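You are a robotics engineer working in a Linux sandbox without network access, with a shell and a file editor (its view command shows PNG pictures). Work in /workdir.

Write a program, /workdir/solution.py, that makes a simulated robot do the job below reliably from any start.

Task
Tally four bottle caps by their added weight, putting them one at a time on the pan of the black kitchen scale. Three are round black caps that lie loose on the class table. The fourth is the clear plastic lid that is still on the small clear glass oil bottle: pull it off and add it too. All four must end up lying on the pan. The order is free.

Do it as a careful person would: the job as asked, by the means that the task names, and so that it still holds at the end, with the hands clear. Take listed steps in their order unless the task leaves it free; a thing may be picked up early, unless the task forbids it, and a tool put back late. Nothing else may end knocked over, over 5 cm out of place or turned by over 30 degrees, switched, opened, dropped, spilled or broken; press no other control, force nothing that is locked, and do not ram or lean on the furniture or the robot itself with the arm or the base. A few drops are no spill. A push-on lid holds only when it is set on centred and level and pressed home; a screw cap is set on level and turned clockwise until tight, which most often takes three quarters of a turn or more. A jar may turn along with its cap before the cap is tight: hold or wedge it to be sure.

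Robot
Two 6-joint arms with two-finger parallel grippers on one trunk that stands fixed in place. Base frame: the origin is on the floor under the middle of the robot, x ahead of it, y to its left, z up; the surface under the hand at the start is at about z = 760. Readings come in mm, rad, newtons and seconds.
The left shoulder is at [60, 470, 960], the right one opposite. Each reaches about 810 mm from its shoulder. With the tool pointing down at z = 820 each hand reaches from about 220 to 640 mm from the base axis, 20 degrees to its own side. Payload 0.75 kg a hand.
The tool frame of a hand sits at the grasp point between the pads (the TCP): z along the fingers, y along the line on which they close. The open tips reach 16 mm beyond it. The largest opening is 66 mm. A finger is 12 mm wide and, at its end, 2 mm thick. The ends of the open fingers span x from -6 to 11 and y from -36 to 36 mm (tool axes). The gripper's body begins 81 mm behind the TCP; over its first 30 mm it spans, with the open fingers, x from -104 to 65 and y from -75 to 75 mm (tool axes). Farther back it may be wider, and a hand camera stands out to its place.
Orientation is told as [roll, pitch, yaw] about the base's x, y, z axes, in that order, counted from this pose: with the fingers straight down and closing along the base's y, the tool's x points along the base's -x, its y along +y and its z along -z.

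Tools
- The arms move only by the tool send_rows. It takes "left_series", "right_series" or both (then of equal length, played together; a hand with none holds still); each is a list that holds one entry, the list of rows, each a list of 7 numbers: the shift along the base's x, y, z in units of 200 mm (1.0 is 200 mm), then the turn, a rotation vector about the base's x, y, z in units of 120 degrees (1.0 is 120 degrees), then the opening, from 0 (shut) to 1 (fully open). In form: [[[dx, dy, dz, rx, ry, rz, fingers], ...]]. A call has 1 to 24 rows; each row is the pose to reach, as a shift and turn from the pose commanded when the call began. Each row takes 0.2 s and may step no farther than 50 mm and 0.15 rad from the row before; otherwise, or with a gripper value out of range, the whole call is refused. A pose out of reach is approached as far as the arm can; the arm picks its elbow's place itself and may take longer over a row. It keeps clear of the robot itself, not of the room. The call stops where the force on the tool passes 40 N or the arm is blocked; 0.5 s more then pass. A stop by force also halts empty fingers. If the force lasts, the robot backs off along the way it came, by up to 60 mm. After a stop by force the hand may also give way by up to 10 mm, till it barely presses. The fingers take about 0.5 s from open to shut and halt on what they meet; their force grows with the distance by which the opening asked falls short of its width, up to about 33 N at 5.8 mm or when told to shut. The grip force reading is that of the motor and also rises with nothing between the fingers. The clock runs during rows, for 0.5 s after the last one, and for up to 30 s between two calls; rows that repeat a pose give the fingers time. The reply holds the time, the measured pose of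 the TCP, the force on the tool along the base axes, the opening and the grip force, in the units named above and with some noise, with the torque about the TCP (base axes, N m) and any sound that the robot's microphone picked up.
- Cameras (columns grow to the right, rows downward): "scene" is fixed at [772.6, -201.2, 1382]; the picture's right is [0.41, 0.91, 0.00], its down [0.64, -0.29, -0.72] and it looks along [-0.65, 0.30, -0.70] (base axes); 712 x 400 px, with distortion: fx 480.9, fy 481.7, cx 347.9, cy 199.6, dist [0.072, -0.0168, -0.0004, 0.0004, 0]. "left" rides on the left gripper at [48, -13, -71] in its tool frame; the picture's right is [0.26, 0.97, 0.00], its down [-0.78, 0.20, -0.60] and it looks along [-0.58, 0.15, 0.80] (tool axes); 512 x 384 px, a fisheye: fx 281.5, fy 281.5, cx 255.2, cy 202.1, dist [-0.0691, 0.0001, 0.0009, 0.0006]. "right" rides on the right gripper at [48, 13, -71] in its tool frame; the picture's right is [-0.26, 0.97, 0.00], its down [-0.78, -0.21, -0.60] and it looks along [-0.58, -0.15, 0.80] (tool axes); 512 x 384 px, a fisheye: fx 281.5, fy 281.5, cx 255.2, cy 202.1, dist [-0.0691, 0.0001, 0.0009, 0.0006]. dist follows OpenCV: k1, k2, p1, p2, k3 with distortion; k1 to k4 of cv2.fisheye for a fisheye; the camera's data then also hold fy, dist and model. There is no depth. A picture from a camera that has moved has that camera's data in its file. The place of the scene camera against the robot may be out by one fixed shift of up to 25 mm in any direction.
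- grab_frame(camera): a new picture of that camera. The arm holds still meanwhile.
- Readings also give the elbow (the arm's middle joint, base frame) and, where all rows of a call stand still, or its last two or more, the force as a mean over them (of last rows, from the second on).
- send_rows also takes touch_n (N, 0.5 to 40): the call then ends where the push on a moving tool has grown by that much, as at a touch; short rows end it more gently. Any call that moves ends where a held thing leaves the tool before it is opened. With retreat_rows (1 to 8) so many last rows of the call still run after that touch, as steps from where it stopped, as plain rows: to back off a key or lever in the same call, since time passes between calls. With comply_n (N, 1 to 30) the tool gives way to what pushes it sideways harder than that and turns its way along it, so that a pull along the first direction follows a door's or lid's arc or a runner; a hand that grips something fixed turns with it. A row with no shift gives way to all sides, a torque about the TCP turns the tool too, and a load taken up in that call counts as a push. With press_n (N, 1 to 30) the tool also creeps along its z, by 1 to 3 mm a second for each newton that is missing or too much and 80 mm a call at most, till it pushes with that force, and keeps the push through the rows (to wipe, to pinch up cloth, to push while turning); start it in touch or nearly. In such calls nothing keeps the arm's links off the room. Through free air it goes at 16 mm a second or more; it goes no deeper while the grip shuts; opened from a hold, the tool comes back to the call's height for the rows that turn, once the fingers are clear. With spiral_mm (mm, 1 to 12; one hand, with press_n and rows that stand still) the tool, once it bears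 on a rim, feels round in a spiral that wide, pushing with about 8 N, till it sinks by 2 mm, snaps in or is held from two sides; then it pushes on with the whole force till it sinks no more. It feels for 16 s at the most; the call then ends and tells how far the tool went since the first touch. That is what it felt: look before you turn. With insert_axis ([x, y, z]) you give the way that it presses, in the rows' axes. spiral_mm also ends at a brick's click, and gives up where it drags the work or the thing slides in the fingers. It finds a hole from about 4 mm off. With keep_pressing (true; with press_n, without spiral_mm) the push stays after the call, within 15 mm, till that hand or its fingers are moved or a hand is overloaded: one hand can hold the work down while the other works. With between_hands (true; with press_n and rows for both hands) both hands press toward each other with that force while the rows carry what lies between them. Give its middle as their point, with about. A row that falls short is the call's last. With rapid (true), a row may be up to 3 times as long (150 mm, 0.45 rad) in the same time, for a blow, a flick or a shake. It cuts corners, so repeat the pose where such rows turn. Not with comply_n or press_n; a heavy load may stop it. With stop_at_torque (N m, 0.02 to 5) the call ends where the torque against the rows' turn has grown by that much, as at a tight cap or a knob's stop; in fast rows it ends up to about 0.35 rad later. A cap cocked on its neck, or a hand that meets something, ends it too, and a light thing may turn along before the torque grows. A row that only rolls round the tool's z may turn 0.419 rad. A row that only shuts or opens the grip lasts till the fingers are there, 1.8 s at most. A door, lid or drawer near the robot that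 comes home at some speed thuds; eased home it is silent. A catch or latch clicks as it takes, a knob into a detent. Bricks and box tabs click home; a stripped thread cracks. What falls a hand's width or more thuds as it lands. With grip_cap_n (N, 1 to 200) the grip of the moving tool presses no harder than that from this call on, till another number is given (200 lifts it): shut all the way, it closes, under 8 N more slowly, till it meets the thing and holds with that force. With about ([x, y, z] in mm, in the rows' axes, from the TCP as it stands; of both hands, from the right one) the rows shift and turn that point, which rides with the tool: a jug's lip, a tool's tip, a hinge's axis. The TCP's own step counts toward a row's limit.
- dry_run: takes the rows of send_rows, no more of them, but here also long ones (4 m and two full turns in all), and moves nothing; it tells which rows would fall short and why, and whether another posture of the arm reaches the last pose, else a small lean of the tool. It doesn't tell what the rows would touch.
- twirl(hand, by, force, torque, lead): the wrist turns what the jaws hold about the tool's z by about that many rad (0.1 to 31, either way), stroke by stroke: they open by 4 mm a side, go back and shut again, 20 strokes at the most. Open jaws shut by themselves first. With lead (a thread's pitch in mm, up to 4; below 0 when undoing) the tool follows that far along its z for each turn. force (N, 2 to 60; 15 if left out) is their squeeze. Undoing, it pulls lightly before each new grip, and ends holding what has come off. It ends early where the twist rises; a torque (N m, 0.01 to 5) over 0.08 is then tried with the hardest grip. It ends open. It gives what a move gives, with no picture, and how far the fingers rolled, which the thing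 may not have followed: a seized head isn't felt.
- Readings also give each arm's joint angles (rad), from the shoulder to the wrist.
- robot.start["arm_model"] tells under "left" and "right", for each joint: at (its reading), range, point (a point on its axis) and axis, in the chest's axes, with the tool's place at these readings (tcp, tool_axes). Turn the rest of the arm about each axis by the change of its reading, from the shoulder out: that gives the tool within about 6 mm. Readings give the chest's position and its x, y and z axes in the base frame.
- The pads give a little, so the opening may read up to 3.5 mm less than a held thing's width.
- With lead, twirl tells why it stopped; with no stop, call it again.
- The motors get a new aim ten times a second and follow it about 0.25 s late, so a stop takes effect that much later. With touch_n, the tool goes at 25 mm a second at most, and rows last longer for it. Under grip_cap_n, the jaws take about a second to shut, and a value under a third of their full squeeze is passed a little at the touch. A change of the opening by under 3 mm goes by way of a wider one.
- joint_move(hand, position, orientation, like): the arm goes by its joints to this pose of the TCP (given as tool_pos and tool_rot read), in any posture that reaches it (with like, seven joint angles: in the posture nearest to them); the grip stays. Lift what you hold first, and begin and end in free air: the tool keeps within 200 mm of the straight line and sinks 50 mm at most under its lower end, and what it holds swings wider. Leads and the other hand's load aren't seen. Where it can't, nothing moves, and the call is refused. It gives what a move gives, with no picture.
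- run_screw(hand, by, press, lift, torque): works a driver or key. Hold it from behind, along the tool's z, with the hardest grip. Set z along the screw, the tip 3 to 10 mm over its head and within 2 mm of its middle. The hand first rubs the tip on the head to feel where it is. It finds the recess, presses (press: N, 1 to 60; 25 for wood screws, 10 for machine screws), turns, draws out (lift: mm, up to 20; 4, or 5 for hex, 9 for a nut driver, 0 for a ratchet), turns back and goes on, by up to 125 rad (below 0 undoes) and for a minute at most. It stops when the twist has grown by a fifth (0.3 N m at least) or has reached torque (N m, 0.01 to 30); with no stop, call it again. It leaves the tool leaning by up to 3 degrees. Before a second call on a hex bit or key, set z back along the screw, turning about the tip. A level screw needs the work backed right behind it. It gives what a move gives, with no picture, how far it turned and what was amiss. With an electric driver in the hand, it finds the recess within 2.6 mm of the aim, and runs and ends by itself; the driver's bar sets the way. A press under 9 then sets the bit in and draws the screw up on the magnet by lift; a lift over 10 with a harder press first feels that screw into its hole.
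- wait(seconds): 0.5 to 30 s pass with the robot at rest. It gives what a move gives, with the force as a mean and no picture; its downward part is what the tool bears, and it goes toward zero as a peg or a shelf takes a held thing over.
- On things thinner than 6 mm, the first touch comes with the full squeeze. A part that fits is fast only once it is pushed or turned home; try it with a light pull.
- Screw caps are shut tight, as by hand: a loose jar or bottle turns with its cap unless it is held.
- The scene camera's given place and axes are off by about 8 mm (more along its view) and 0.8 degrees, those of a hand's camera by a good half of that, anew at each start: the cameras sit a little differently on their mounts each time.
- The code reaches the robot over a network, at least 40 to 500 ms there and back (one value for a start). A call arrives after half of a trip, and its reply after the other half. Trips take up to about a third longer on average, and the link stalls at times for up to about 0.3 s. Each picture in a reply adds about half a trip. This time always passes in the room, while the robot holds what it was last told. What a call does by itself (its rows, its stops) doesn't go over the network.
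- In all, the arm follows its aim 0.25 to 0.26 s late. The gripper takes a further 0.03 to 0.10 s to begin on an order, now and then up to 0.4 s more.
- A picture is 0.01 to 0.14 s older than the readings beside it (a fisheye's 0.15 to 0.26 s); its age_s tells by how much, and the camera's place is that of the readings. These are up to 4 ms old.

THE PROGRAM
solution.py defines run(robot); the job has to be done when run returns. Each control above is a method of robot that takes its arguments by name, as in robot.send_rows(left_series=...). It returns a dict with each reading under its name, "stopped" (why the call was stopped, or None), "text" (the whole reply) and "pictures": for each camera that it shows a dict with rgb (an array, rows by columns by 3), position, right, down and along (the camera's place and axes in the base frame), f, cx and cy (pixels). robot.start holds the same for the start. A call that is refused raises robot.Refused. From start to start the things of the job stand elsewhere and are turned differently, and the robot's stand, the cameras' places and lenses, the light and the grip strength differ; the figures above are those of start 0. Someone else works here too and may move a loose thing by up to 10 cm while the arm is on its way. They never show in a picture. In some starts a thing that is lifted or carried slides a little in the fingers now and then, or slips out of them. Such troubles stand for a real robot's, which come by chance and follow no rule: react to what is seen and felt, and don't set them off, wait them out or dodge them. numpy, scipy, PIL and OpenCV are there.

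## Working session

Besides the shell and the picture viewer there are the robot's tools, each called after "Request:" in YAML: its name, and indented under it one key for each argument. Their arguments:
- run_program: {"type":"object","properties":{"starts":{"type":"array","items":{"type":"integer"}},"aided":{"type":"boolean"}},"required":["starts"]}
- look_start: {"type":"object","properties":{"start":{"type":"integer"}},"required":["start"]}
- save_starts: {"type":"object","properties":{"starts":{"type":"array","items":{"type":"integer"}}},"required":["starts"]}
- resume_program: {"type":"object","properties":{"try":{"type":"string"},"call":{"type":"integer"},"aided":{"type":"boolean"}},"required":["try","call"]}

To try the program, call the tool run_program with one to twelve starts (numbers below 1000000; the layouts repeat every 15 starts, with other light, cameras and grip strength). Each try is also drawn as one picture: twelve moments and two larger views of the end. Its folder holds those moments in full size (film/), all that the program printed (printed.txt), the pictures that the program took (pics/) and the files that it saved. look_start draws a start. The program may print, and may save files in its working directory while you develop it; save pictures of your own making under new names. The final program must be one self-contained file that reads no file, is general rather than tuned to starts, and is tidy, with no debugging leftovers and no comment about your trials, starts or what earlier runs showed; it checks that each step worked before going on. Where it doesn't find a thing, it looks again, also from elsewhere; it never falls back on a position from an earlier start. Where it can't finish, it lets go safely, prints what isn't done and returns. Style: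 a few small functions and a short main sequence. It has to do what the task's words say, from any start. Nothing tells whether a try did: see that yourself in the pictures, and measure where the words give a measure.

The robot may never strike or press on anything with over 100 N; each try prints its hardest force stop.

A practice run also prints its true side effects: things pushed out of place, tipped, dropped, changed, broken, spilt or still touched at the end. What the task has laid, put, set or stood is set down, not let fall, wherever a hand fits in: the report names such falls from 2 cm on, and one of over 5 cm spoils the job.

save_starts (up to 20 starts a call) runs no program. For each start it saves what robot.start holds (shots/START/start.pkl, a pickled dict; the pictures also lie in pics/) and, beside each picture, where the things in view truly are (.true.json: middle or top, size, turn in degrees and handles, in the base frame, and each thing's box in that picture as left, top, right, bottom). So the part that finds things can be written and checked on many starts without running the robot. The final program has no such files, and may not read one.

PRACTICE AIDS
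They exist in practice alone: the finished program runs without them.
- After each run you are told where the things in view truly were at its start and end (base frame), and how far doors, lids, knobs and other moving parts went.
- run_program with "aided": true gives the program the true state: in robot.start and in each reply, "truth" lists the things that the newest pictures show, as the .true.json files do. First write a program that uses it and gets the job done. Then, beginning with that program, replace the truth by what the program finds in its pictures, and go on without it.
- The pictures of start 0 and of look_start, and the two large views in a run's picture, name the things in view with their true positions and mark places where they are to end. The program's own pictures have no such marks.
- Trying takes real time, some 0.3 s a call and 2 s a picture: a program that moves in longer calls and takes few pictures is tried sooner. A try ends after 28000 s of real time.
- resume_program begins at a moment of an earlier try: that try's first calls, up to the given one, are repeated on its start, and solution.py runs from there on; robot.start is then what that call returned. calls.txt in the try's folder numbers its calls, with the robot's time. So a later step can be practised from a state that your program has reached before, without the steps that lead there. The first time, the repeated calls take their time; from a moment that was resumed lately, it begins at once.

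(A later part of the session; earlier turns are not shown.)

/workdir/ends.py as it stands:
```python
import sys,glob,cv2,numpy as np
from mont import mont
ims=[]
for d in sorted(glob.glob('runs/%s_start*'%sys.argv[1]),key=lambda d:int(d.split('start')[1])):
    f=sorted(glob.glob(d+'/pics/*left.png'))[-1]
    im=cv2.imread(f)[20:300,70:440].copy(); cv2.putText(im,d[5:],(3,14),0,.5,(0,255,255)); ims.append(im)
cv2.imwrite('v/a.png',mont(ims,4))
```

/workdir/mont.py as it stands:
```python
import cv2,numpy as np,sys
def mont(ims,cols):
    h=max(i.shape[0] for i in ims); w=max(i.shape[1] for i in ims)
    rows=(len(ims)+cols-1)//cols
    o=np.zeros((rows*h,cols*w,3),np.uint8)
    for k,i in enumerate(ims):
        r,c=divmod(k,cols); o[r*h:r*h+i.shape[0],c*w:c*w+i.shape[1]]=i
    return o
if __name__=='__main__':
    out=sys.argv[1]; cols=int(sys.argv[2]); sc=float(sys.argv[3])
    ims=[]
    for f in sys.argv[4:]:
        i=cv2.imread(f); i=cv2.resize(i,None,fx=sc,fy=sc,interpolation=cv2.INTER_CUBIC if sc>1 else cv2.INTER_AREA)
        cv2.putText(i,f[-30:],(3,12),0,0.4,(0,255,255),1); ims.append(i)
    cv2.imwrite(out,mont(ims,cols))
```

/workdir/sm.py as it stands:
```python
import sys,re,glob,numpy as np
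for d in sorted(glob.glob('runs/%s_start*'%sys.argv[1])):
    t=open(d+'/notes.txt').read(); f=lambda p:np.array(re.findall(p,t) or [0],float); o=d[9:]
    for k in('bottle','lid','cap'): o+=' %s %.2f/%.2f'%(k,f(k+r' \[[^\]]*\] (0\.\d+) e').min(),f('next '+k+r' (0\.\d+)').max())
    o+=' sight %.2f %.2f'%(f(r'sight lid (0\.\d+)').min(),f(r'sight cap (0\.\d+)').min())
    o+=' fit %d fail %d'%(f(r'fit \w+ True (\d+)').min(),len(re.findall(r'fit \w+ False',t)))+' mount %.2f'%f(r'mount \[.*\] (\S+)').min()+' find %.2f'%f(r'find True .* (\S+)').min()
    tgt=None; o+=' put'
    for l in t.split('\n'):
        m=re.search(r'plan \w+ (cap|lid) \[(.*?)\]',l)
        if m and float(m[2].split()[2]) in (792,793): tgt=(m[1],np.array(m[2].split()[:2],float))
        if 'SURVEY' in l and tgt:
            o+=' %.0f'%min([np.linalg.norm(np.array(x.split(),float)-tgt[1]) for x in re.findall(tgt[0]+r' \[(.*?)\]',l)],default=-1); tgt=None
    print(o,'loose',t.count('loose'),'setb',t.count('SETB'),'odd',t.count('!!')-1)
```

Request:
run_program:
  starts: [109,110,111,112,113,114,115,116,117,118,119,123]

```text
start 109: the program ran to its end; ended at 324 s after 164 calls; force stops 0; side effects: none; picture: runs/016_start109/film.png
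truly, at the start (base frame, mm): bottle cap middle [400.0, 150.0, 770.0], turned -90.0 degrees; kitchen scale pan top [448.0, 30.0, 780.0], turned -90.0 degrees; bottle cap middle [400.0, -90.0, 770.0], turned -90.0 degrees; bottle cap middle [490.0, -90.0, 770.0], turned -90.0 degrees; oil bottle middle [490.0, 155.0, 807.0], turned -90.0 degrees; kitchen scale tare button middle [344.0, -25.0, 781.0], slid to -0.0 (shut 0.0, open 2.0); spatula middle [428.0, -137.0, 765.0], turned -1.0 degrees; kitchen scale middle [430.0, 30.0, 771.0], turned -90.0 degrees; plastic lid middle [490.0, 155.0, 851.0], turned -90.0 degrees; laminated menu middle [432.0, 40.0, 761.0], turned -91.0 degrees; work mat middle [450.0, 35.0, 760.0], turned -90.0 degrees; probe cap middle [353.0, 221.0, 765.0], turned -89.0 degrees; candle wick middle [445.0, 308.0, 833.0], turned -90.0 degrees; wick tube middle [564.0, -111.0, 767.0], turned 2.0 degrees; wooden lid middle [568.0, -283.0, 839.0], turned -90.0 degrees; screw lid middle [647.0, -95.0, 840.0], turned -95.0 degrees
truly, at the end (base frame, mm): bottle cap middle [409.0, -13.0, 788.0], turned -101.0 degrees; kitchen scale pan top [448.0, 30.0, 780.0], turned -90.0 degrees; bottle cap middle [490.0, -11.0, 788.0], turned -91.0 degrees; bottle cap middle [450.0, -12.0, 788.0], turned -112.0 degrees; oil bottle middle [489.0, 155.0, 807.0], turned -90.0 degrees; probe cap middle [353.0, 220.0, 764.0], turned -89.0 degrees; candle wick middle [445.0, 308.0, 833.0], turned -90.0 degrees; probe cap middle [355.0, -358.0, 765.0], turned -92.0 degrees; wicked jar middle [445.0, 308.0, 800.0], turned -90.0 degrees; candle snuffer middle [355.0, 450.0, 776.0], turned -90.0 degrees; lighter button middle [445.0, 375.0, 775.0], slid to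 -0.0 (shut 0.0, open 1.0); spatula middle [428.0, -137.0, 765.0], turned -1.0 degrees; thermometer middle [427.0, 222.0, 774.0], turned -89.0 degrees; arc lighter middle [429.0, 374.0, 767.0], turned -87.0 degrees; thermometer middle [429.0, -360.0, 774.0], turned -92.0 degrees; plastic lid middle [418.0, 61.0, 785.0], turned -43.0 degrees
truly, parts that move: kitchen scale tare button slides from 0 (shut) to 2 (open) mm: -0 at the start, -0 to -0 on the way, -0 at the end; lighter button slides from 0 (shut) to 1 (open) mm: -0 at the start, -0 to -0 on the way, -0 at the end; power button slides from 0 (shut) to 1 (open) mm: -0 at the start, -0 to -0 on the way, -0 at the end; unit button slides from 0 (shut) to 1 (open) mm: -0 at the start, -0 to -0 on the way, -0 at the end; dial turns from 0 (shut) to 355 (open) degrees: 0 at the start, 0 to 0 on the way, 0 at the end; melter heat switch turns from 0 (shut) to 14 (open) degrees: -0 at the start, -0 to -0 on the way, -0 at the end
Done: the three caps and the lid lie on the pan.

start 110: the program ran to its end; ended at 307 s after 162 calls; force stops 0; side effects: none; picture: runs/016_start110/film.png
truly, at the start (base frame, mm): bottle cap middle [350.0, 100.0, 770.0], turned -90.0 degrees; kitchen scale pan top [398.0, -20.0, 780.0], turned -90.0 degrees; bottle cap middle [350.0, -140.0, 770.0], turned -90.0 degrees; bottle cap middle [440.0, -140.0, 770.0], turned -90.0 degrees; oil bottle middle [440.0, 105.0, 807.0], turned -90.0 degrees; plastic lid middle [440.0, 105.0, 851.0], turned -90.0 degrees; candle wick middle [395.0, 258.0, 833.0], turned -90.0 degrees; kitchen scale tare button middle [294.0, -75.0, 781.0], slid to -0.0 (shut 0.0, open 2.0); probe cap middle [303.0, 170.0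, 765.0], turned -89.0 degrees; spatula middle [378.0, -187.0, 765.0], turned -1.0 degrees; wicked jar middle [395.0, 258.0, 800.0], turned -90.0 degrees; kitchen scale middle [380.0, -20.0, 771.0], turned -90.0 degrees; thermometer middle [377.0, 172.0, 774.0], turned -89.0 degrees; laminated menu middle [382.0, -10.0, 761.0], turned -91.0 degrees; work mat middle [400.0, -16.0, 760.0], turned -90.0 degrees; wooden lid middle [510.0, 260.0, 839.0], turned -90.0 degrees
truly, at the end (base frame, mm): bottle cap middle [357.0, 19.0, 788.0], turned -86.0 degrees; kitchen scale pan top [398.0, -20.0, 780.0], turned -90.0 degrees; bottle cap middle [357.0, -60.0, 788.0], turned -85.0 degrees; bottle cap middle [441.0, 21.0, 788.0], turned -78.0 degrees; oil bottle middle [442.0, 105.0, 807.0], turned -89.0 degrees; candle wick middle [395.0, 258.0, 833.0], turned -90.0 degrees; wicked jar middle [395.0, 258.0, 800.0], turned -90.0 degrees; probe cap middle [303.0, 170.0, 764.0], turned -89.0 degrees; candle snuffer middle [305.0, 400.0, 776.0], turned -90.0 degrees; probe cap middle [305.0, -408.0, 765.0], turned -92.0 degrees; arc lighter middle [379.0, 324.0, 767.0], turned -87.0 degrees; spatula middle [378.0, -187.0, 765.0], turned -1.0 degrees; wooden lid middle [510.0, 260.0, 839.0], turned -90.0 degrees; kitchen scale tare button middle [294.0, -75.0, 781.0], slid to -0.0 (shut 0.0, open 2.0); thermometer middle [377.0, 172.0, 774.0], turned -89.0 degrees; wooden lid middle [518.0, -333.0, 839.0], turned -90.0 degrees
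truly, parts that move: kitchen scale tare button slides from 0 (shut) to 2 (open) mm: -0 at the start, -0 to -0 on the way, -0 at the end; lighter button slides from 0 (shut) to 1 (open) mm: -0 at the start, -0 to -0 on the way, -0 at the end; power button slides from 0 (shut) to 1 (open) mm: -0 at the start, -0 to -0 on the way, -0 at the end; unit button slides from 0 (shut) to 1 (open) mm: -0 at the start, -0 to -0 on the way, -0 at the end; dial turns from 0 (shut) to 355 (open) degrees: 0 at the start, 0 to 0 on the way, 0 at the end; melter heat switch turns from 0 (shut) to 14 (open) degrees: -0 at the start, -0 to -0 on the way, -0 at the end
Done: the three caps and the lid lie on the pan.

start 111: the program ran to its end; ended at 305 s after 161 calls; force stops 0; side effects: none; picture: runs/016_start111/film.png
truly, at the start (base frame, mm): bottle cap middle [350.0, 100.0, 770.0], turned -90.0 degrees; kitchen scale pan top [398.0, -20.0, 780.0], turned -90.0 degrees; bottle cap middle [350.0, -140.0, 770.0], turned -90.0 degrees; bottle cap middle [440.0, -140.0, 770.0], turned -90.0 degrees; oil bottle middle [440.0, 105.0, 807.0], turned -90.0 degrees; kitchen scale tare button middle [294.0, -75.0, 781.0], slid to -0.0 (shut 0.0, open 2.0); spatula middle [378.0, -187.0, 765.0], turned -1.0 degrees; kitchen scale middle [380.0, -20.0, 771.0], turned -90.0 degrees; laminated menu middle [382.0, -10.0, 761.0], turned -91.0 degrees; work mat middle [400.0, -16.0, 760.0], turned -90.0 degrees; plastic lid middle [440.0, 105.0, 851.0], turned -90.0 degrees; wick tube middle [514.0, -161.0, 767.0], turned 2.0 degrees; melter lid middle [600.0, -14.0, 938.0], turned 174.0 degrees; screw lid middle [597.0, -146.0, 840.0], turned -95.0 degrees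; probe cap middle [303.0, 170.0, 765.0], turned -89.0 degrees; wooden lid middle [518.0, -333.0, 839.0], turned -90.0 degrees
truly, at the end (base frame, mm): bottle cap middle [358.0, 19.0, 788.0], turned -94.0 degrees; kitchen scale pan top [398.0, -20.0, 780.0], turned -90.0 degrees; bottle cap middle [360.0, -60.0, 788.0], turned -83.0 degrees; bottle cap middle [436.0, 19.0, 788.0], turned -79.0 degrees; oil bottle middle [442.0, 105.0, 807.0], turned -90.0 degrees; candle wick middle [395.0, 258.0, 833.0], turned -90.0 degrees; wicked jar middle [395.0, 258.0, 800.0], turned -90.0 degrees; probe cap middle [303.0, 170.0, 764.0], turned -89.0 degrees; candle snuffer middle [305.0, 400.0, 776.0], turned -90.0 degrees; probe cap middle [305.0, -408.0, 765.0], turned -92.0 degrees; spatula middle [378.0, -187.0, 765.0], turned -1.0 degrees; arc lighter middle [379.0, 324.0, 767.0], turned -87.0 degrees; kitchen scale tare button middle [294.0, -75.0, 781.0], slid to -0.0 (shut 0.0, open 2.0); wooden lid middle [510.0, 260.0, 839.0], turned -90.0 degrees; thermometer middle [377.0, 172.0, 774.0], turned -89.0 degrees; wooden lid middle [518.0, -333.0, 839.0], turned -90.0 degrees
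truly, parts that move: kitchen scale tare button slides from 0 (shut) to 2 (open) mm: -0 at the start, -0 to -0 on the way, -0 at the end; lighter button slides from 0 (shut) to 1 (open) mm: -0 at the start, -0 to -0 on the way, -0 at the end; power button slides from 0 (shut) to 1 (open) mm: -0 at the start, -0 to -0 on the way, -0 at the end; unit button slides from 0 (shut) to 1 (open) mm: -0 at the start, -0 to -0 on the way, -0 at the end; dial turns from 0 (shut) to 355 (open) degrees: 0 at the start, 0 to 0 on the way, 0 at the end; melter heat switch turns from 0 (shut) to 14 (open) degrees: -0 at the start, -0 to -0 on the way, -0 at the end
Done: the three caps and the lid lie on the pan.

start 112: the program ran to its end; ended at 325 s after 165 calls; force stops 0; side effects: none; picture: runs/016_start112/film.png
truly, at the start (base frame, mm): bottle cap middle [350.0, 50.0, 770.0], turned -90.0 degrees; kitchen scale pan top [398.0, -70.0, 780.0], turned -90.0 degrees; bottle cap middle [350.0, -190.0, 770.0], turned -90.0 degrees; bottle cap middle [440.0, -190.0, 770.0], turned -90.0 degrees; oil bottle middle [463.0, 55.0, 807.0], turned 8.0 degrees; plastic lid middle [463.0, 55.0, 851.0], turned 8.0 degrees; candle wick middle [395.0, 208.0, 833.0], turned -90.0 degrees; probe cap middle [303.0, 120.0, 765.0], turned -89.0 degrees; thermometer middle [377.0, 122.0, 774.0], turned -89.0 degrees; wicked jar middle [395.0, 208.0, 800.0], turned -90.0 degrees; wooden lid middle [510.0, 210.0, 839.0], turned -90.0 degrees; kitchen scale middle [380.0, -70.0, 771.0], turned -90.0 degrees; laminated menu middle [382.0, -60.0, 761.0], turned -91.0 degrees; work mat middle [400.0, -66.0, 760.0], turned -90.0 degrees; wick holder middle [523.0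, 53.0, 762.0], turned -88.0 degrees; kitchen scale tare button middle [294.0, -125.0, 781.0], slid to -0.0 (shut 0.0, open 2.0)
truly, at the end (base frame, mm): bottle cap middle [442.0, -31.0, 788.0], turned -67.0 degrees; kitchen scale pan top [398.0, -70.0, 780.0], turned -90.0 degrees; bottle cap middle [358.0, -111.0, 788.0], turned -81.0 degrees; bottle cap middle [435.0, -113.0, 788.0], turned -83.0 degrees; oil bottle middle [463.0, 57.0, 807.0], turned 8.0 degrees; candle wick middle [395.0, 208.0, 833.0], turned -90.0 degrees; candle snuffer middle [305.0, 350.0, 776.0], turned -90.0 degrees; kitchen scale tare button middle [294.0, -125.0, 781.0], slid to -0.0 (shut 0.0, open 2.0); wicked jar middle [395.0, 208.0, 800.0], turned -90.0 degrees; spatula middle [378.0, -237.0, 765.0], turned -1.0 degrees; probe cap middle [303.0, 120.0, 764.0], turned -89.0 degrees; arc lighter middle [379.0, 274.0, 767.0], turned -87.0 degrees; probe cap middle [305.0, -458.0, 765.0], turned -92.0 degrees; wooden lid middle [510.0, 210.0, 839.0], turned -90.0 degrees; wooden lid middle [518.0, -383.0, 839.0], turned -90.0 degrees; kitchen scale middle [380.0, -70.0, 771.0], turned -90.0 degrees
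truly, parts that move: kitchen scale tare button slides from 0 (shut) to 2 (open) mm: -0 at the start, -0 to -0 on the way, -0 at the end; lighter button slides from 0 (shut) to 1 (open) mm: -0 at the start, -0 to -0 on the way, -0 at the end; power button slides from 0 (shut) to 1 (open) mm: -0 at the start, -0 to -0 on the way, -0 at the end; unit button slides from 0 (shut) to 1 (open) mm: -0 at the start, -0 to -0 on the way, -0 at the end; dial turns from 0 (shut) to 355 (open) degrees: 0 at the start, 0 to 0 on the way, 0 at the end; melter heat switch turns from 0 (shut) to 14 (open) degrees: -0 at the start, -0 to -0 on the way, -0 at the end
Done: the three caps and the lid lie on the pan.

start 113: the program ran to its end; ended at 328 s after 162 calls; force stops 0; side effects: none; picture: runs/016_start113/film.png
truly, at the start (base frame, mm): bottle cap middle [400.0, 100.0, 770.0], turned -90.0 degrees; kitchen scale pan top [448.0, -20.0, 780.0], turned -90.0 degrees; bottle cap middle [400.0, -140.0, 770.0], turned -90.0 degrees; bottle cap middle [490.0, -140.0, 770.0], turned -90.0 degrees; oil bottle middle [493.0, 108.0, 807.0], turned 87.0 degrees; plastic lid middle [493.0, 108.0, 851.0], turned 87.0 degrees; candle wick middle [445.0, 258.0, 833.0], turned -90.0 degrees; kitchen scale tare button middle [344.0, -75.0, 781.0], slid to -0.0 (shut 0.0, open 2.0); probe cap middle [353.0, 170.0, 765.0], turned -89.0 degrees; wicked jar middle [445.0, 258.0, 800.0], turned -90.0 degrees; thermometer middle [427.0, 172.0, 774.0], turned -89.0 degrees; kitchen scale middle [430.0, -20.0, 771.0], turned -90.0 degrees; wooden lid middle [560.0, 260.0, 839.0], turned -90.0 degrees; laminated menu middle [432.0, -10.0, 761.0], turned -91.0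 degrees; spatula middle [428.0, -187.0, 765.0], turned -1.0 degrees; work mat middle [450.0, -16.0, 760.0], turned -90.0 degrees
truly, at the end (base frame, mm): bottle cap middle [408.0, 21.0, 788.0], turned -95.0 degrees; kitchen scale pan top [448.0, -20.0, 780.0], turned -90.0 degrees; bottle cap middle [407.0, -60.0, 788.0], turned -84.0 degrees; bottle cap middle [488.0, 20.0, 788.0], turned -79.0 degrees; oil bottle middle [494.0, 109.0, 807.0], turned 87.0 degrees; candle wick middle [445.0, 258.0, 833.0], turned -90.0 degrees; probe cap middle [353.0, 170.0, 764.0], turned -89.0 degrees; candle snuffer middle [355.0, 400.0, 776.0], turned -90.0 degrees; wicked jar middle [445.0, 258.0, 800.0], turned -90.0 degrees; probe cap middle [355.0, -408.0, 765.0], turned -92.0 degrees; kitchen scale tare button middle [344.0, -75.0, 781.0], slid to -0.0 (shut 0.0, open 2.0); spatula middle [428.0, -187.0, 765.0], turned -1.0 degrees; arc lighter middle [429.0, 324.0, 767.0], turned -87.0 degrees; thermometer middle [427.0, 172.0, 774.0], turned -89.0 degrees; wooden lid middle [560.0, 260.0, 839.0], turned -90.0 degrees; thermometer middle [429.0, -410.0, 774.0], turned -92.0 degrees
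truly, parts that move: kitchen scale tare button slides from 0 (shut) to 2 (open) mm: -0 at the start, -0 to -0 on the way, -0 at the end; lighter button slides from 0 (shut) to 1 (open) mm: -0 at the start, -0 to -0 on the way, -0 at the end; power button slides from 0 (shut) to 1 (open) mm: -0 at the start, -0 to -0 on the way, -0 at the end; unit button slides from 0 (shut) to 1 (open) mm: -0 at the start, -0 to -0 on the way, -0 at the end; dial turns from 0 (shut) to 355 (open) degrees: 0 at the start, 0 to 0 on the way, 0 at the end; melter heat switch turns from 0 (shut) to 14 (open) degrees: -0 at the start, -0 to -0 on the way, -0 at the end
Done: the three caps and the lid lie on the pan.

start 114: the program ran to its end; ended at 346 s after 161 calls; force stops 1, the hardest at 40 N; side effects: none; picture: runs/016_start114/film.png
truly, at the start (base frame, mm): bottle cap middle [350.0, 150.0, 770.0], turned -90.0 degrees; kitchen scale pan top [398.0, 30.0, 780.0], turned -90.0 degrees; bottle cap middle [350.0, -90.0, 770.0], turned -90.0 degrees; bottle cap middle [440.0, -90.0, 770.0], turned -90.0 degrees; oil bottle middle [440.0, 155.0, 807.0], turned -90.0 degrees; kitchen scale tare button middle [294.0, -25.0, 781.0], slid to -0.0 (shut 0.0, open 2.0); spatula middle [378.0, -137.0, 765.0], turned -1.0 degrees; plastic lid middle [440.0, 155.0, 851.0], turned -90.0 degrees; kitchen scale middle [380.0, 30.0, 771.0], turned -90.0 degrees; laminated menu middle [382.0, 40.0, 761.0], turned -91.0 degrees; work mat middle [400.0, 35.0, 760.0], turned -90.0 degrees; melter lid middle [600.0, 36.0, 938.0], turned 174.0 degrees; wick tube middle [514.0, -111.0, 767.0], turned 2.0 degrees; screw lid middle [597.0, -95.0, 840.0], turned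 -95.0 degrees; candle wick middle [395.0, 308.0, 833.0], turned -90.0 degrees; probe cap middle [303.0, 221.0, 765.0], turned -89.0 degrees
truly, at the end (base frame, mm): bottle cap middle [357.0, 70.0, 788.0], turned -96.0 degrees; kitchen scale pan top [398.0, 30.0, 780.0], turned -90.0 degrees; bottle cap middle [357.0, -10.0, 788.0], turned -85.0 degrees; bottle cap middle [440.0, 74.0, 788.0], turned -80.0 degrees; oil bottle middle [439.0, 157.0, 807.0], turned -90.0 degrees; candle wick middle [395.0, 308.0, 833.0], turned -90.0 degrees; probe cap middle [303.0, 221.0, 764.0], turned -89.0 degrees; probe cap middle [305.0, -358.0, 765.0], turned -92.0 degrees; wicked jar middle [395.0, 308.0, 800.0], turned -90.0 degrees; lighter button middle [395.0, 375.0, 775.0], slid to -0.0 (shut 0.0, open 1.0); candle snuffer middle [305.0, 450.0, 776.0], turned -90.0 degrees; spatula middle [378.0, -137.0, 765.0], turned -1.0 degrees; thermometer middle [377.0, 222.0, 774.0], turned -89.0 degrees; wooden lid middle [518.0, -283.0, 839.0], turned -90.0 degrees; thermometer middle [379.0, -360.0, 774.0], turned -92.0 degrees; arc lighter middle [379.0, 374.0, 767.0], turned -87.0 degrees
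truly, parts that move: kitchen scale tare button slides from 0 (shut) to 2 (open) mm: -0 at the start, -0 to -0 on the way, -0 at the end; lighter button slides from 0 (shut) to 1 (open) mm: -0 at the start, -0 to -0 on the way, -0 at the end; power button slides from 0 (shut) to 1 (open) mm: -0 at the start, -0 to -0 on the way, -0 at the end; unit button slides from 0 (shut) to 1 (open) mm: -0 at the start, -0 to -0 on the way, -0 at the end; dial turns from 0 (shut) to 355 (open) degrees: 0 at the start, 0 to 0 on the way, 0 at the end; melter heat switch turns from 0 (shut) to 14 (open) degrees: -0 at the start, -0 to -0 on the way, -0 at the end
Setback: the right hand was stopped: stopped in row 3 (right hand): the force on the tool passed its limit at 40 N (the readings are from after the stop); the commanded pose is now the measured one.
Done: the three caps and the lid lie on the pan.

start 115: the program ran to its end; ended at 322 s after 163 calls; force stops 0; side effects: none; picture: runs/016_start115/film.png
truly, at the start (base frame, mm): bottle cap middle [350.0, 100.0, 770.0], turned -90.0 degrees; kitchen scale pan top [398.0, -20.0, 780.0], turned -90.0 degrees; bottle cap middle [350.0, -140.0, 770.0], turned -90.0 degrees; bottle cap middle [440.0, -140.0, 770.0], turned -90.0 degrees; oil bottle middle [440.0, 105.0, 807.0], turned -90.0 degrees; kitchen scale tare button middle [294.0, -75.0, 781.0], slid to -0.0 (shut 0.0, open 2.0); spatula middle [378.0, -187.0, 765.0], turned -1.0 degrees; kitchen scale middle [380.0, -20.0, 771.0], turned -90.0 degrees; laminated menu middle [382.0, -10.0, 761.0], turned -91.0 degrees; work mat middle [400.0, -15.0, 760.0], turned -90.0 degrees; plastic lid middle [440.0, 105.0, 851.0], turned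 -90.0 degrees; wick tube middle [514.0, -161.0, 767.0], turned 2.0 degrees; melter lid middle [600.0, -14.0, 938.0], turned 174.0 degrees; screw lid middle [597.0, -145.0, 840.0], turned -95.0 degrees; candle wick middle [519.0, -26.0, 765.0], turned -3.0 degrees; wooden lid middle [518.0, -333.0, 839.0], turned -90.0 degrees
truly, at the end (base frame, mm): bottle cap middle [355.0, 18.0, 788.0], turned -94.0 degrees; kitchen scale pan top [398.0, -20.0, 780.0], turned -90.0 degrees; bottle cap middle [357.0, -60.0, 788.0], turned -85.0 degrees; bottle cap middle [438.0, 21.0, 788.0], turned -79.0 degrees; oil bottle middle [439.0, 106.0, 807.0], turned -90.0 degrees; candle wick middle [395.0, 258.0, 833.0], turned -90.0 degrees; wicked jar middle [395.0, 258.0, 800.0], turned -90.0 degrees; probe cap middle [303.0, 171.0, 764.0], turned -89.0 degrees; candle snuffer middle [305.0, 400.0, 776.0], turned -90.0 degrees; probe cap middle [305.0, -408.0, 765.0], turned -92.0 degrees; spatula middle [378.0, -187.0, 765.0], turned -1.0 degrees; arc lighter middle [379.0, 324.0, 767.0], turned -87.0 degrees; kitchen scale tare button middle [294.0, -75.0, 781.0], slid to -0.0 (shut 0.0, open 2.0); wooden lid middle [510.0, 260.0, 839.0], turned -90.0 degrees; thermometer middle [377.0, 172.0, 774.0], turned -89.0 degrees; wooden lid middle [518.0, -333.0, 839.0], turned -90.0 degrees
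truly, parts that move: kitchen scale tare button slides from 0 (shut) to 2 (open) mm: -0 at the start, -0 to -0 on the way, -0 at the end; lighter button slides from 0 (shut) to 1 (open) mm: -0 at the start, -0 to -0 on the way, -0 at the end; power button slides from 0 (shut) to 1 (open) mm: -0 at the start, -0 to -0 on the way, -0 at the end; unit button slides from 0 (shut) to 1 (open) mm: -0 at the start, -0 to -0 on the way, -0 at the end; dial turns from 0 (shut) to 355 (open) degrees: 0 at the start, 0 to 0 on the way, 0 at the end; melter heat switch turns from 0 (shut) to 14 (open) degrees: -0 at the start, -0 to -0 on the way, -0 at the end
Done: the three caps and the lid lie on the pan.

start 116: the program ran to its end; ended at 306 s after 164 calls; force stops 0; side effects: none; picture: runs/016_start116/film.png
truly, at the start (base frame, mm): bottle cap middle [350.0, 100.0, 770.0], turned -90.0 degrees; kitchen scale pan top [398.0, -20.0, 780.0], turned -90.0 degrees; bottle cap middle [350.0, -140.0, 770.0], turned -90.0 degrees; bottle cap middle [440.0, -140.0, 770.0], turned -90.0 degrees; oil bottle middle [440.0, 105.0, 807.0], turned -90.0 degrees; plastic lid middle [440.0, 105.0, 851.0], turned -90.0 degrees; candle wick middle [395.0, 258.0, 833.0], turned -90.0 degrees; kitchen scale tare button middle [294.0, -75.0, 781.0], slid to -0.0 (shut 0.0, open 2.0); probe cap middle [303.0, 170.0, 765.0], turned -89.0 degrees; spatula middle [378.0, -187.0, 765.0], turned -1.0 degrees; wicked jar middle [395.0, 258.0, 800.0], turned -90.0 degrees; kitchen scale middle [380.0, -20.0, 771.0], turned -90.0 degrees; thermometer middle [377.0, 172.0, 774.0], turned -89.0 degrees; wick sticker middle [395.0, 258.0, 771.0], turned -90.0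 degrees; laminated menu middle [382.0, -10.0, 761.0], turned -91.0 degrees; wooden lid middle [510.0, 260.0, 839.0], turned -90.0 degrees
truly, at the end (base frame, mm): bottle cap middle [358.0, 18.0, 788.0], turned -94.0 degrees; kitchen scale pan top [398.0, -20.0, 780.0], turned -90.0 degrees; bottle cap middle [357.0, -60.0, 788.0], turned -85.0 degrees; bottle cap middle [438.0, 21.0, 788.0], turned -79.0 degrees; oil bottle middle [439.0, 106.0, 807.0], turned -90.0 degrees; candle wick middle [395.0, 258.0, 833.0], turned -90.0 degrees; wicked jar middle [395.0, 258.0, 800.0], turned -90.0 degrees; probe cap middle [303.0, 170.0, 764.0], turned -89.0 degrees; candle snuffer middle [305.0, 400.0, 776.0], turned -90.0 degrees; lighter button middle [395.0, 325.0, 775.0], slid to -0.0 (shut 0.0, open 1.0); wick sticker middle [395.0, 258.0, 771.0], turned -90.0 degrees; probe cap middle [305.0, -408.0, 765.0], turned -92.0 degrees; arc lighter middle [379.0, 324.0, 767.0], turned -87.0 degrees; spatula middle [378.0, -187.0, 765.0], turned -1.0 degrees; wooden lid middle [510.0, 260.0, 839.0], turned -90.0 degrees; kitchen scale tare button middle [294.0, -75.0, 781.0], slid to -0.0 (shut 0.0, open 2.0)
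truly, parts that move: kitchen scale tare button slides from 0 (shut) to 2 (open) mm: -0 at the start, -0 to -0 on the way, -0 at the end; lighter button slides from 0 (shut) to 1 (open) mm: -0 at the start, -0 to -0 on the way, -0 at the end; power button slides from 0 (shut) to 1 (open) mm: -0 at the start, -0 to -0 on the way, -0 at the end; unit button slides from 0 (shut) to 1 (open) mm: -0 at the start, -0 to -0 on the way, -0 at the end; dial turns from 0 (shut) to 355 (open) degrees: 0 at the start, 0 to 0 on the way, 0 at the end; melter heat switch turns from 0 (shut) to 14 (open) degrees: -0 at the start, -0 to -0 on the way, -0 at the end
Done: the three caps and the lid lie on the pan.

start 117: the program ran to its end; ended at 311 s after 163 calls; force stops 0; side effects: none; picture: runs/016_start117/film.png
truly, at the start (base frame, mm): bottle cap middle [350.0, 100.0, 770.0], turned -90.0 degrees; kitchen scale pan top [398.0, -20.0, 780.0], turned -90.0 degrees; bottle cap middle [350.0, -140.0, 770.0], turned -90.0 degrees; bottle cap middle [440.0, -140.0, 770.0], turned -90.0 degrees; oil bottle middle [440.0, 105.0, 807.0], turned -90.0 degrees; plastic lid middle [440.0, 105.0, 851.0], turned -90.0 degrees; candle wick middle [395.0, 258.0, 833.0], turned -90.0 degrees; probe cap middle [303.0, 170.0, 765.0], turned -89.0 degrees; thermometer middle [377.0, 172.0, 774.0], turned -89.0 degrees; wicked jar middle [395.0, 258.0, 800.0], turned -90.0 degrees; kitchen scale middle [380.0, -20.0, 771.0], turned -90.0 degrees; wooden lid middle [510.0, 260.0, 839.0], turned -90.0 degrees; laminated menu middle [382.0, -10.0, 761.0], turned -91.0 degrees; kitchen scale tare button middle [294.0, -75.0, 781.0], slid to -0.0 (shut 0.0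, open 2.0); work mat middle [400.0, -16.0, 760.0], turned -90.0 degrees; wick holder middle [523.0, 103.0, 762.0], turned -88.0 degrees
truly, at the end (base frame, mm): bottle cap middle [354.0, 20.0, 788.0], turned -94.0 degrees; kitchen scale pan top [398.0, -20.0, 780.0], turned -90.0 degrees; bottle cap middle [357.0, -59.0, 788.0], turned -84.0 degrees; bottle cap middle [441.0, 21.0, 788.0], turned -79.0 degrees; oil bottle middle [443.0, 104.0, 807.0], turned -89.0 degrees; candle wick middle [395.0, 258.0, 833.0], turned -90.0 degrees; wicked jar middle [395.0, 258.0, 800.0], turned -90.0 degrees; probe cap middle [303.0, 170.0, 764.0], turned -89.0 degrees; candle snuffer middle [305.0, 400.0, 776.0], turned -90.0 degrees; probe cap middle [305.0, -408.0, 765.0], turned -92.0 degrees; spatula middle [378.0, -187.0, 765.0], turned -1.0 degrees; arc lighter middle [379.0, 324.0, 767.0], turned -87.0 degrees; kitchen scale tare button middle [294.0, -75.0, 781.0], slid to -0.0 (shut 0.0, open 2.0); wooden lid middle [510.0, 260.0, 839.0], turned -90.0 degrees; thermometer middle [377.0, 172.0, 774.0], turned -89.0 degrees; wooden lid middle [518.0, -333.0, 839.0], turned -90.0 degrees
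truly, parts that move: kitchen scale tare button slides from 0 (shut) to 2 (open) mm: -0 at the start, -0 to -0 on the way, -0 at the end; lighter button slides from 0 (shut) to 1 (open) mm: -0 at the start, -0 to -0 on the way, -0 at the end; power button slides from 0 (shut) to 1 (open) mm: -0 at the start, -0 to -0 on the way, -0 at the end; unit button slides from 0 (shut) to 1 (open) mm: -0 at the start, -0 to -0 on the way, -0 at the end; dial turns from 0 (shut) to 355 (open) degrees: 0 at the start, 0 to 0 on the way, 0 at the end; melter heat switch turns from 0 (shut) to 14 (open) degrees: -0 at the start, -0 to -0 on the way, -0 at the end
Done: the three caps and the lid lie on the pan.

start 118: the program ran to its end; ended at 353 s after 160 calls; force stops 0; side effects: none; picture: runs/016_start118/film.png
truly, at the start (base frame, mm): bottle cap middle [350.0, 100.0, 770.0], turned -90.0 degrees; kitchen scale pan top [398.0, -20.0, 780.0], turned -90.0 degrees; bottle cap middle [350.0, -140.0, 770.0], turned -90.0 degrees; bottle cap middle [440.0, -140.0, 770.0], turned -90.0 degrees; oil bottle middle [440.0, 105.0, 807.0], turned -90.0 degrees; plastic lid middle [440.0, 105.0, 851.0], turned -90.0 degrees; kitchen scale tare button middle [294.0, -75.0, 781.0], slid to -0.0 (shut 0.0, open 2.0); candle wick middle [395.0, 258.0, 833.0], turned -90.0 degrees; probe cap middle [303.0, 171.0, 765.0], turned -89.0 degrees; kitchen scale middle [380.0, -20.0, 771.0], turned -90.0 degrees; spatula middle [378.0, -187.0, 765.0], turned -1.0 degrees; thermometer middle [377.0, 172.0, 774.0], turned -89.0 degrees; wicked jar middle [395.0, 258.0, 800.0], turned -90.0 degrees; laminated menu middle [382.0, -10.0, 761.0], turned -91.0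 degrees; work mat middle [400.0, -15.0, 760.0], turned -90.0 degrees; wooden lid middle [510.0, 260.0, 839.0], turned -90.0 degrees
truly, at the end (base frame, mm): bottle cap middle [356.0, 20.0, 788.0], turned -95.0 degrees; kitchen scale pan top [398.0, -20.0, 780.0], turned -90.0 degrees; bottle cap middle [357.0, -61.0, 788.0], turned -84.0 degrees; bottle cap middle [440.0, 22.0, 788.0], turned -79.0 degrees; oil bottle middle [440.0, 105.0, 807.0], turned -90.0 degrees; candle wick middle [395.0, 258.0, 833.0], turned -90.0 degrees; wicked jar middle [395.0, 258.0, 800.0], turned -90.0 degrees; probe cap middle [303.0, 171.0, 764.0], turned -89.0 degrees; candle snuffer middle [305.0, 400.0, 776.0], turned -90.0 degrees; probe cap middle [305.0, -408.0, 765.0], turned -92.0 degrees; spatula middle [378.0, -187.0, 765.0], turned -1.0 degrees; arc lighter middle [379.0, 324.0, 767.0], turned -87.0 degrees; kitchen scale tare button middle [294.0, -75.0, 781.0], slid to -0.0 (shut 0.0, open 2.0); wooden lid middle [510.0, 260.0, 839.0], turned -90.0 degrees; thermometer middle [377.0, 172.0, 774.0], turned -89.0 degrees; wooden lid middle [518.0, -333.0, 839.0], turned -90.0 degrees
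truly, parts that move: kitchen scale tare button slides from 0 (shut) to 2 (open) mm: -0 at the start, -0 to -0 on the way, -0 at the end; lighter button slides from 0 (shut) to 1 (open) mm: -0 at the start, -0 to -0 on the way, -0 at the end; power button slides from 0 (shut) to 1 (open) mm: -0 at the start, -0 to -0 on the way, -0 at the end; unit button slides from 0 (shut) to 1 (open) mm: -0 at the start, -0 to -0 on the way, -0 at the end; dial turns from 0 (shut) to 355 (open) degrees: 0 at the start, 0 to 0 on the way, 0 at the end; melter heat switch turns from 0 (shut) to 14 (open) degrees: -0 at the start, -0 to -0 on the way, -0 at the end
Done: the three caps and the lid lie on the pan.

start 119: the program ran to its end; ended at 350 s after 160 calls; force stops 0; side effects: none; picture: runs/016_start119/film.png
truly, at the start (base frame, mm): bottle cap middle [400.0, 150.0, 770.0], turned -90.0 degrees; kitchen scale pan top [448.0, 30.0, 780.0], turned -90.0 degrees; bottle cap middle [400.0, -90.0, 770.0], turned -90.0 degrees; bottle cap middle [490.0, -90.0, 770.0], turned -90.0 degrees; oil bottle middle [490.0, 155.0, 807.0], turned -90.0 degrees; plastic lid middle [490.0, 155.0, 851.0], turned -90.0 degrees; kitchen scale tare button middle [344.0, -25.0, 781.0], slid to -0.0 (shut 0.0, open 2.0); candle wick middle [445.0, 308.0, 833.0], turned -90.0 degrees; probe cap middle [353.0, 221.0, 765.0], turned -89.0 degrees; spatula middle [428.0, -137.0, 765.0], turned -1.0 degrees; wicked jar middle [445.0, 308.0, 800.0], turned -90.0 degrees; kitchen scale middle [430.0, 30.0, 771.0], turned -90.0 degrees; thermometer middle [427.0, 222.0, 774.0], turned -89.0 degrees; laminated menu middle [432.0, 40.0, 761.0], turned -91.0 degrees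; wooden lid middle [560.0, 310.0, 839.0], turned -90.0 degrees; work mat middle [450.0, 35.0, 760.0], turned -90.0 degrees
truly, at the end (base frame, mm): bottle cap middle [406.0, 71.0, 788.0], turned -97.0 degrees; kitchen scale pan top [448.0, 30.0, 780.0], turned -90.0 degrees; bottle cap middle [409.0, -12.0, 788.0], turned -85.0 degrees; bottle cap middle [409.0, 31.0, 788.0], turned -76.0 degrees; oil bottle middle [490.0, 156.0, 807.0], turned -90.0 degrees; probe cap middle [353.0, 221.0, 764.0], turned -89.0 degrees; candle wick middle [445.0, 308.0, 833.0], turned -90.0 degrees; probe cap middle [355.0, -358.0, 765.0], turned -92.0 degrees; wicked jar middle [445.0, 308.0, 800.0], turned -90.0 degrees; candle snuffer middle [355.0, 450.0, 776.0], turned -90.0 degrees; lighter button middle [445.0, 375.0, 775.0], slid to -0.0 (shut 0.0, open 1.0); arc lighter middle [429.0, 374.0, 767.0], turned -87.0 degrees; thermometer middle [427.0, 222.0, 774.0], turned -89.0 degrees; spatula middle [428.0, -137.0, 765.0], turned -1.0 degrees; kitchen scale tare button middle [344.0, -25.0, 781.0], slid to -0.0 (shut 0.0, open 2.0); wooden lid middle [560.0, 310.0, 839.0], turned -90.0 degrees
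truly, parts that move: kitchen scale tare button slides from 0 (shut) to 2 (open) mm: -0 at the start, -0 to -0 on the way, -0 at the end; lighter button slides from 0 (shut) to 1 (open) mm: -0 at the start, -0 to -0 on the way, -0 at the end; power button slides from 0 (shut) to 1 (open) mm: -0 at the start, -0 to -0 on the way, -0 at the end; unit button slides from 0 (shut) to 1 (open) mm: -0 at the start, -0 to -0 on the way, -0 at the end; dial turns from 0 (shut) to 355 (open) degrees: 0 at the start, 0 to 0 on the way, 0 at the end; melter heat switch turns from 0 (shut) to 14 (open) degrees: -0 at the start, -0 to -0 on the way, -0 at the end
Done: the three caps and the lid lie on the pan.

start 123: the program ran to its end; ended at 318 s after 167 calls; force stops 0; side effects: none; picture: runs/016_start123/film.png
truly, at the start (base frame, mm): bottle cap middle [400.0, 150.0, 770.0], turned -90.0 degrees; kitchen scale pan top [448.0, 30.0, 780.0], turned -90.0 degrees; bottle cap middle [400.0, -90.0, 770.0], turned -90.0 degrees; bottle cap middle [490.0, -90.0, 770.0], turned -90.0 degrees; oil bottle middle [490.0, 155.0, 807.0], turned -90.0 degrees; plastic lid middle [490.0, 155.0, 851.0], turned -90.0 degrees; candle wick middle [445.0, 308.0, 833.0], turned -90.0 degrees; probe cap middle [353.0, 220.0, 765.0], turned -89.0 degrees; wicked jar middle [445.0, 308.0, 800.0], turned -90.0 degrees; thermometer middle [427.0, 222.0, 774.0], turned -89.0 degrees; wooden lid middle [560.0, 310.0, 839.0], turned -90.0 degrees; kitchen scale tare button middle [344.0, -25.0, 781.0], slid to -0.0 (shut 0.0, open 2.0); lighter button middle [445.0, 375.0, 775.0], slid to -0.0 (shut 0.0, open 1.0); arc lighter middle [429.0, 374.0, 767.0],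 turned -87.0 degrees; kitchen scale middle [430.0, 30.0, 771.0], turned -90.0 degrees; candle jar middle [560.0, 310.0, 800.0], turned -90.0 degrees
truly, at the end (base frame, mm): bottle cap middle [406.0, 68.0, 788.0], turned -95.0 degrees; kitchen scale pan top [448.0, 30.0, 780.0], turned -90.0 degrees; bottle cap middle [409.0, -10.0, 788.0], turned -85.0 degrees; bottle cap middle [409.0, 30.0, 788.0], turned -66.0 degrees; oil bottle middle [489.0, 156.0, 807.0], turned -90.0 degrees; probe cap middle [353.0, 220.0, 764.0], turned -89.0 degrees; candle wick middle [445.0, 308.0, 833.0], turned -90.0 degrees; probe cap middle [355.0, -358.0, 765.0], turned -92.0 degrees; wicked jar middle [445.0, 308.0, 800.0], turned -90.0 degrees; candle snuffer middle [355.0, 450.0, 776.0], turned -90.0 degrees; lighter button middle [445.0, 375.0, 775.0], slid to -0.0 (shut 0.0, open 1.0); spatula middle [428.0, -137.0, 765.0], turned -1.0 degrees; arc lighter middle [429.0, 374.0, 767.0], turned -87.0 degrees; thermometer middle [427.0, 222.0, 774.0], turned -89.0 degrees; kitchen scale tare button middle [344.0, -25.0, 781.0], slid to -0.0 (shut 0.0, open 2.0); thermometer middle [429.0, -360.0, 774.0], turned -92.0 degrees
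truly, parts that move: kitchen scale tare button slides from 0 (shut) to 2 (open) mm: -0 at the start, -0 to -0 on the way, -0 at the end; lighter button slides from 0 (shut) to 1 (open) mm: -0 at the start, -0 to -0 on the way, -0 at the end; power button slides from 0 (shut) to 1 (open) mm: -0 at the start, -0 to -0 on the way, -0 at the end; unit button slides from 0 (shut) to 1 (open) mm: -0 at the start, -0 to -0 on the way, -0 at the end; dial turns from 0 (shut) to 355 (open) degrees: 0 at the start, 0 to 0 on the way, 0 at the end; melter heat switch turns from 0 (shut) to 14 (open) degrees: -0 at the start, -0 to -0 on the way, -0 at the end
Done: the three caps and the lid lie on the pan.
```

```bash
cd /workdir; python sm.py 016; grep -B4 -A4 "SETB" runs/016_start114/notes.txt | cut -c1-330; python ends.py 016
```

```text
start109 bottle 0.59/0.42 lid 0.74/0.37 cap 0.61/0.39 sight 0.71 0.80 fit 58 fail 0 mount 0.73 find 0.56 put 1 1 1 1 loose 0 setb 0 odd 0
start110 bottle 0.60/0.39 lid 0.73/0.39 cap 0.60/0.42 sight 0.73 0.78 fit 54 fail 0 mount 0.75 find 0.78 put 2 1 1 1 loose 0 setb 0 odd 0
start111 bottle 0.58/0.39 lid 0.71/0.36 cap 0.63/0.42 sight 0.70 0.79 fit 60 fail 0 mount 0.73 find 0.68 put 1 1 3 3 loose 0 setb 0 odd 0
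start112 bottle 0.48/0.39 lid 0.76/0.39 cap 0.61/0.42 sight 0.61 0.76 fit 56 fail 0 mount 0.77 find 0.94 put 2 3 1 6 loose 0 setb 0 odd 0
start113 bottle 0.43/0.38 lid 0.71/0.40 cap 0.60/0.44 sight 0.70 0.81 fit 62 fail 2 mount 0.79 find 0.70 put 3 1 1 1 loose 0 setb 0 odd 0
start114 bottle 0.57/0.38 lid 0.70/0.46 cap 0.61/0.41 sight 0.73 0.79 fit 58 fail 2 mount 0.61 find 0.82 put 2 1 1 3 loose 0 setb 1 odd 11
start115 bottle 0.60/0.38 lid 0.71/0.38 cap 0.60/0.40 sight 0.76 0.80 fit 53 fail 0 mount 0.79 find 0.84 put 4 4 1 1 loose 0 setb 0 odd 0
start116 bottle 0.63/0.39 lid 0.74/0.39 cap 0.61/0.41 sight 0.71 0.79 fit 53 fail 0 mount 0.71 find 0.75 put 4 3 1 1 loose 0 setb 0 odd 0
start117 bottle 0.59/0.40 lid 0.70/0.39 cap 0.59/0.45 sight 0.68 0.77 fit 47 fail 0 mount 0.75 find 0.86 put 6 3 3 1 loose 0 setb 0 odd 0
start118 bottle 0.59/0.41 lid 0.73/0.42 cap 0.60/0.39 sight 0.72 0.79 fit 60 fail 0 mount 0.72 find 0.78 put 2 1 1 1 loose 0 setb 0 odd 0
start119 bottle 0.55/0.38 lid 0.68/0.38 cap 0.59/0.44 sight 0.68 0.80 fit 52 fail 0 mount 0.79 find 0.52 put 4 3 1 1 loose 0 setb 0 odd 0
start123 bottle 0.55/0.39 lid 0.72/0.38 cap 0.57/0.42 sight 0.67 0.78 fit 54 fail 0 mount 0.70 find 0.62 put 4 3 1 1 loose 0 setb 0 odd 0
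[42 299.2]  sight cap 0.89 [-1.  -0.5] e 
[42 303.5] took cap 26.6 [ 0.5 -0.1  0.5]
[42 305.9] plan right cap [ 41.  41. 792.] 0 70 room 12.53
[42 314.9]   !! right stopped in row 3 (right hand): the force on the tool passed its limit at 40 N (the readings are from after the stop); the commanded pose is now the measured one ['stops so far: 1, the hardest at 40 N', 'stopped in row 3 (right hand): the force on the tool passed its limit at 40 N (the readings are from afte
[42 314.9] SETBACK the right hand was stopped: stopped in row 3 (right hand): the force on the tool passed its limit at 40 N (the readings are from after the stop); the commanded pose is now the measured one
[42 316.5]   !! left None ['stops so far: 1, the hardest at 40 N'] 65.3 [-0.3, -1.9, 0.2]
[42 319.5]   !! right None ['stops so far: 1, the hardest at 40 N'] 45.5 [-11.0, -15.6, -5.2]
[42 321.8]   !! right None ['stops so far: 1, the hardest at 40 N'] 45.5 [15.3, 22.9, 7.0]
[42 325.6]   !! right None ['stops so far: 1, the hardest at 40 N'] 45.5 [-3.2, -0.6, -1.2]
```

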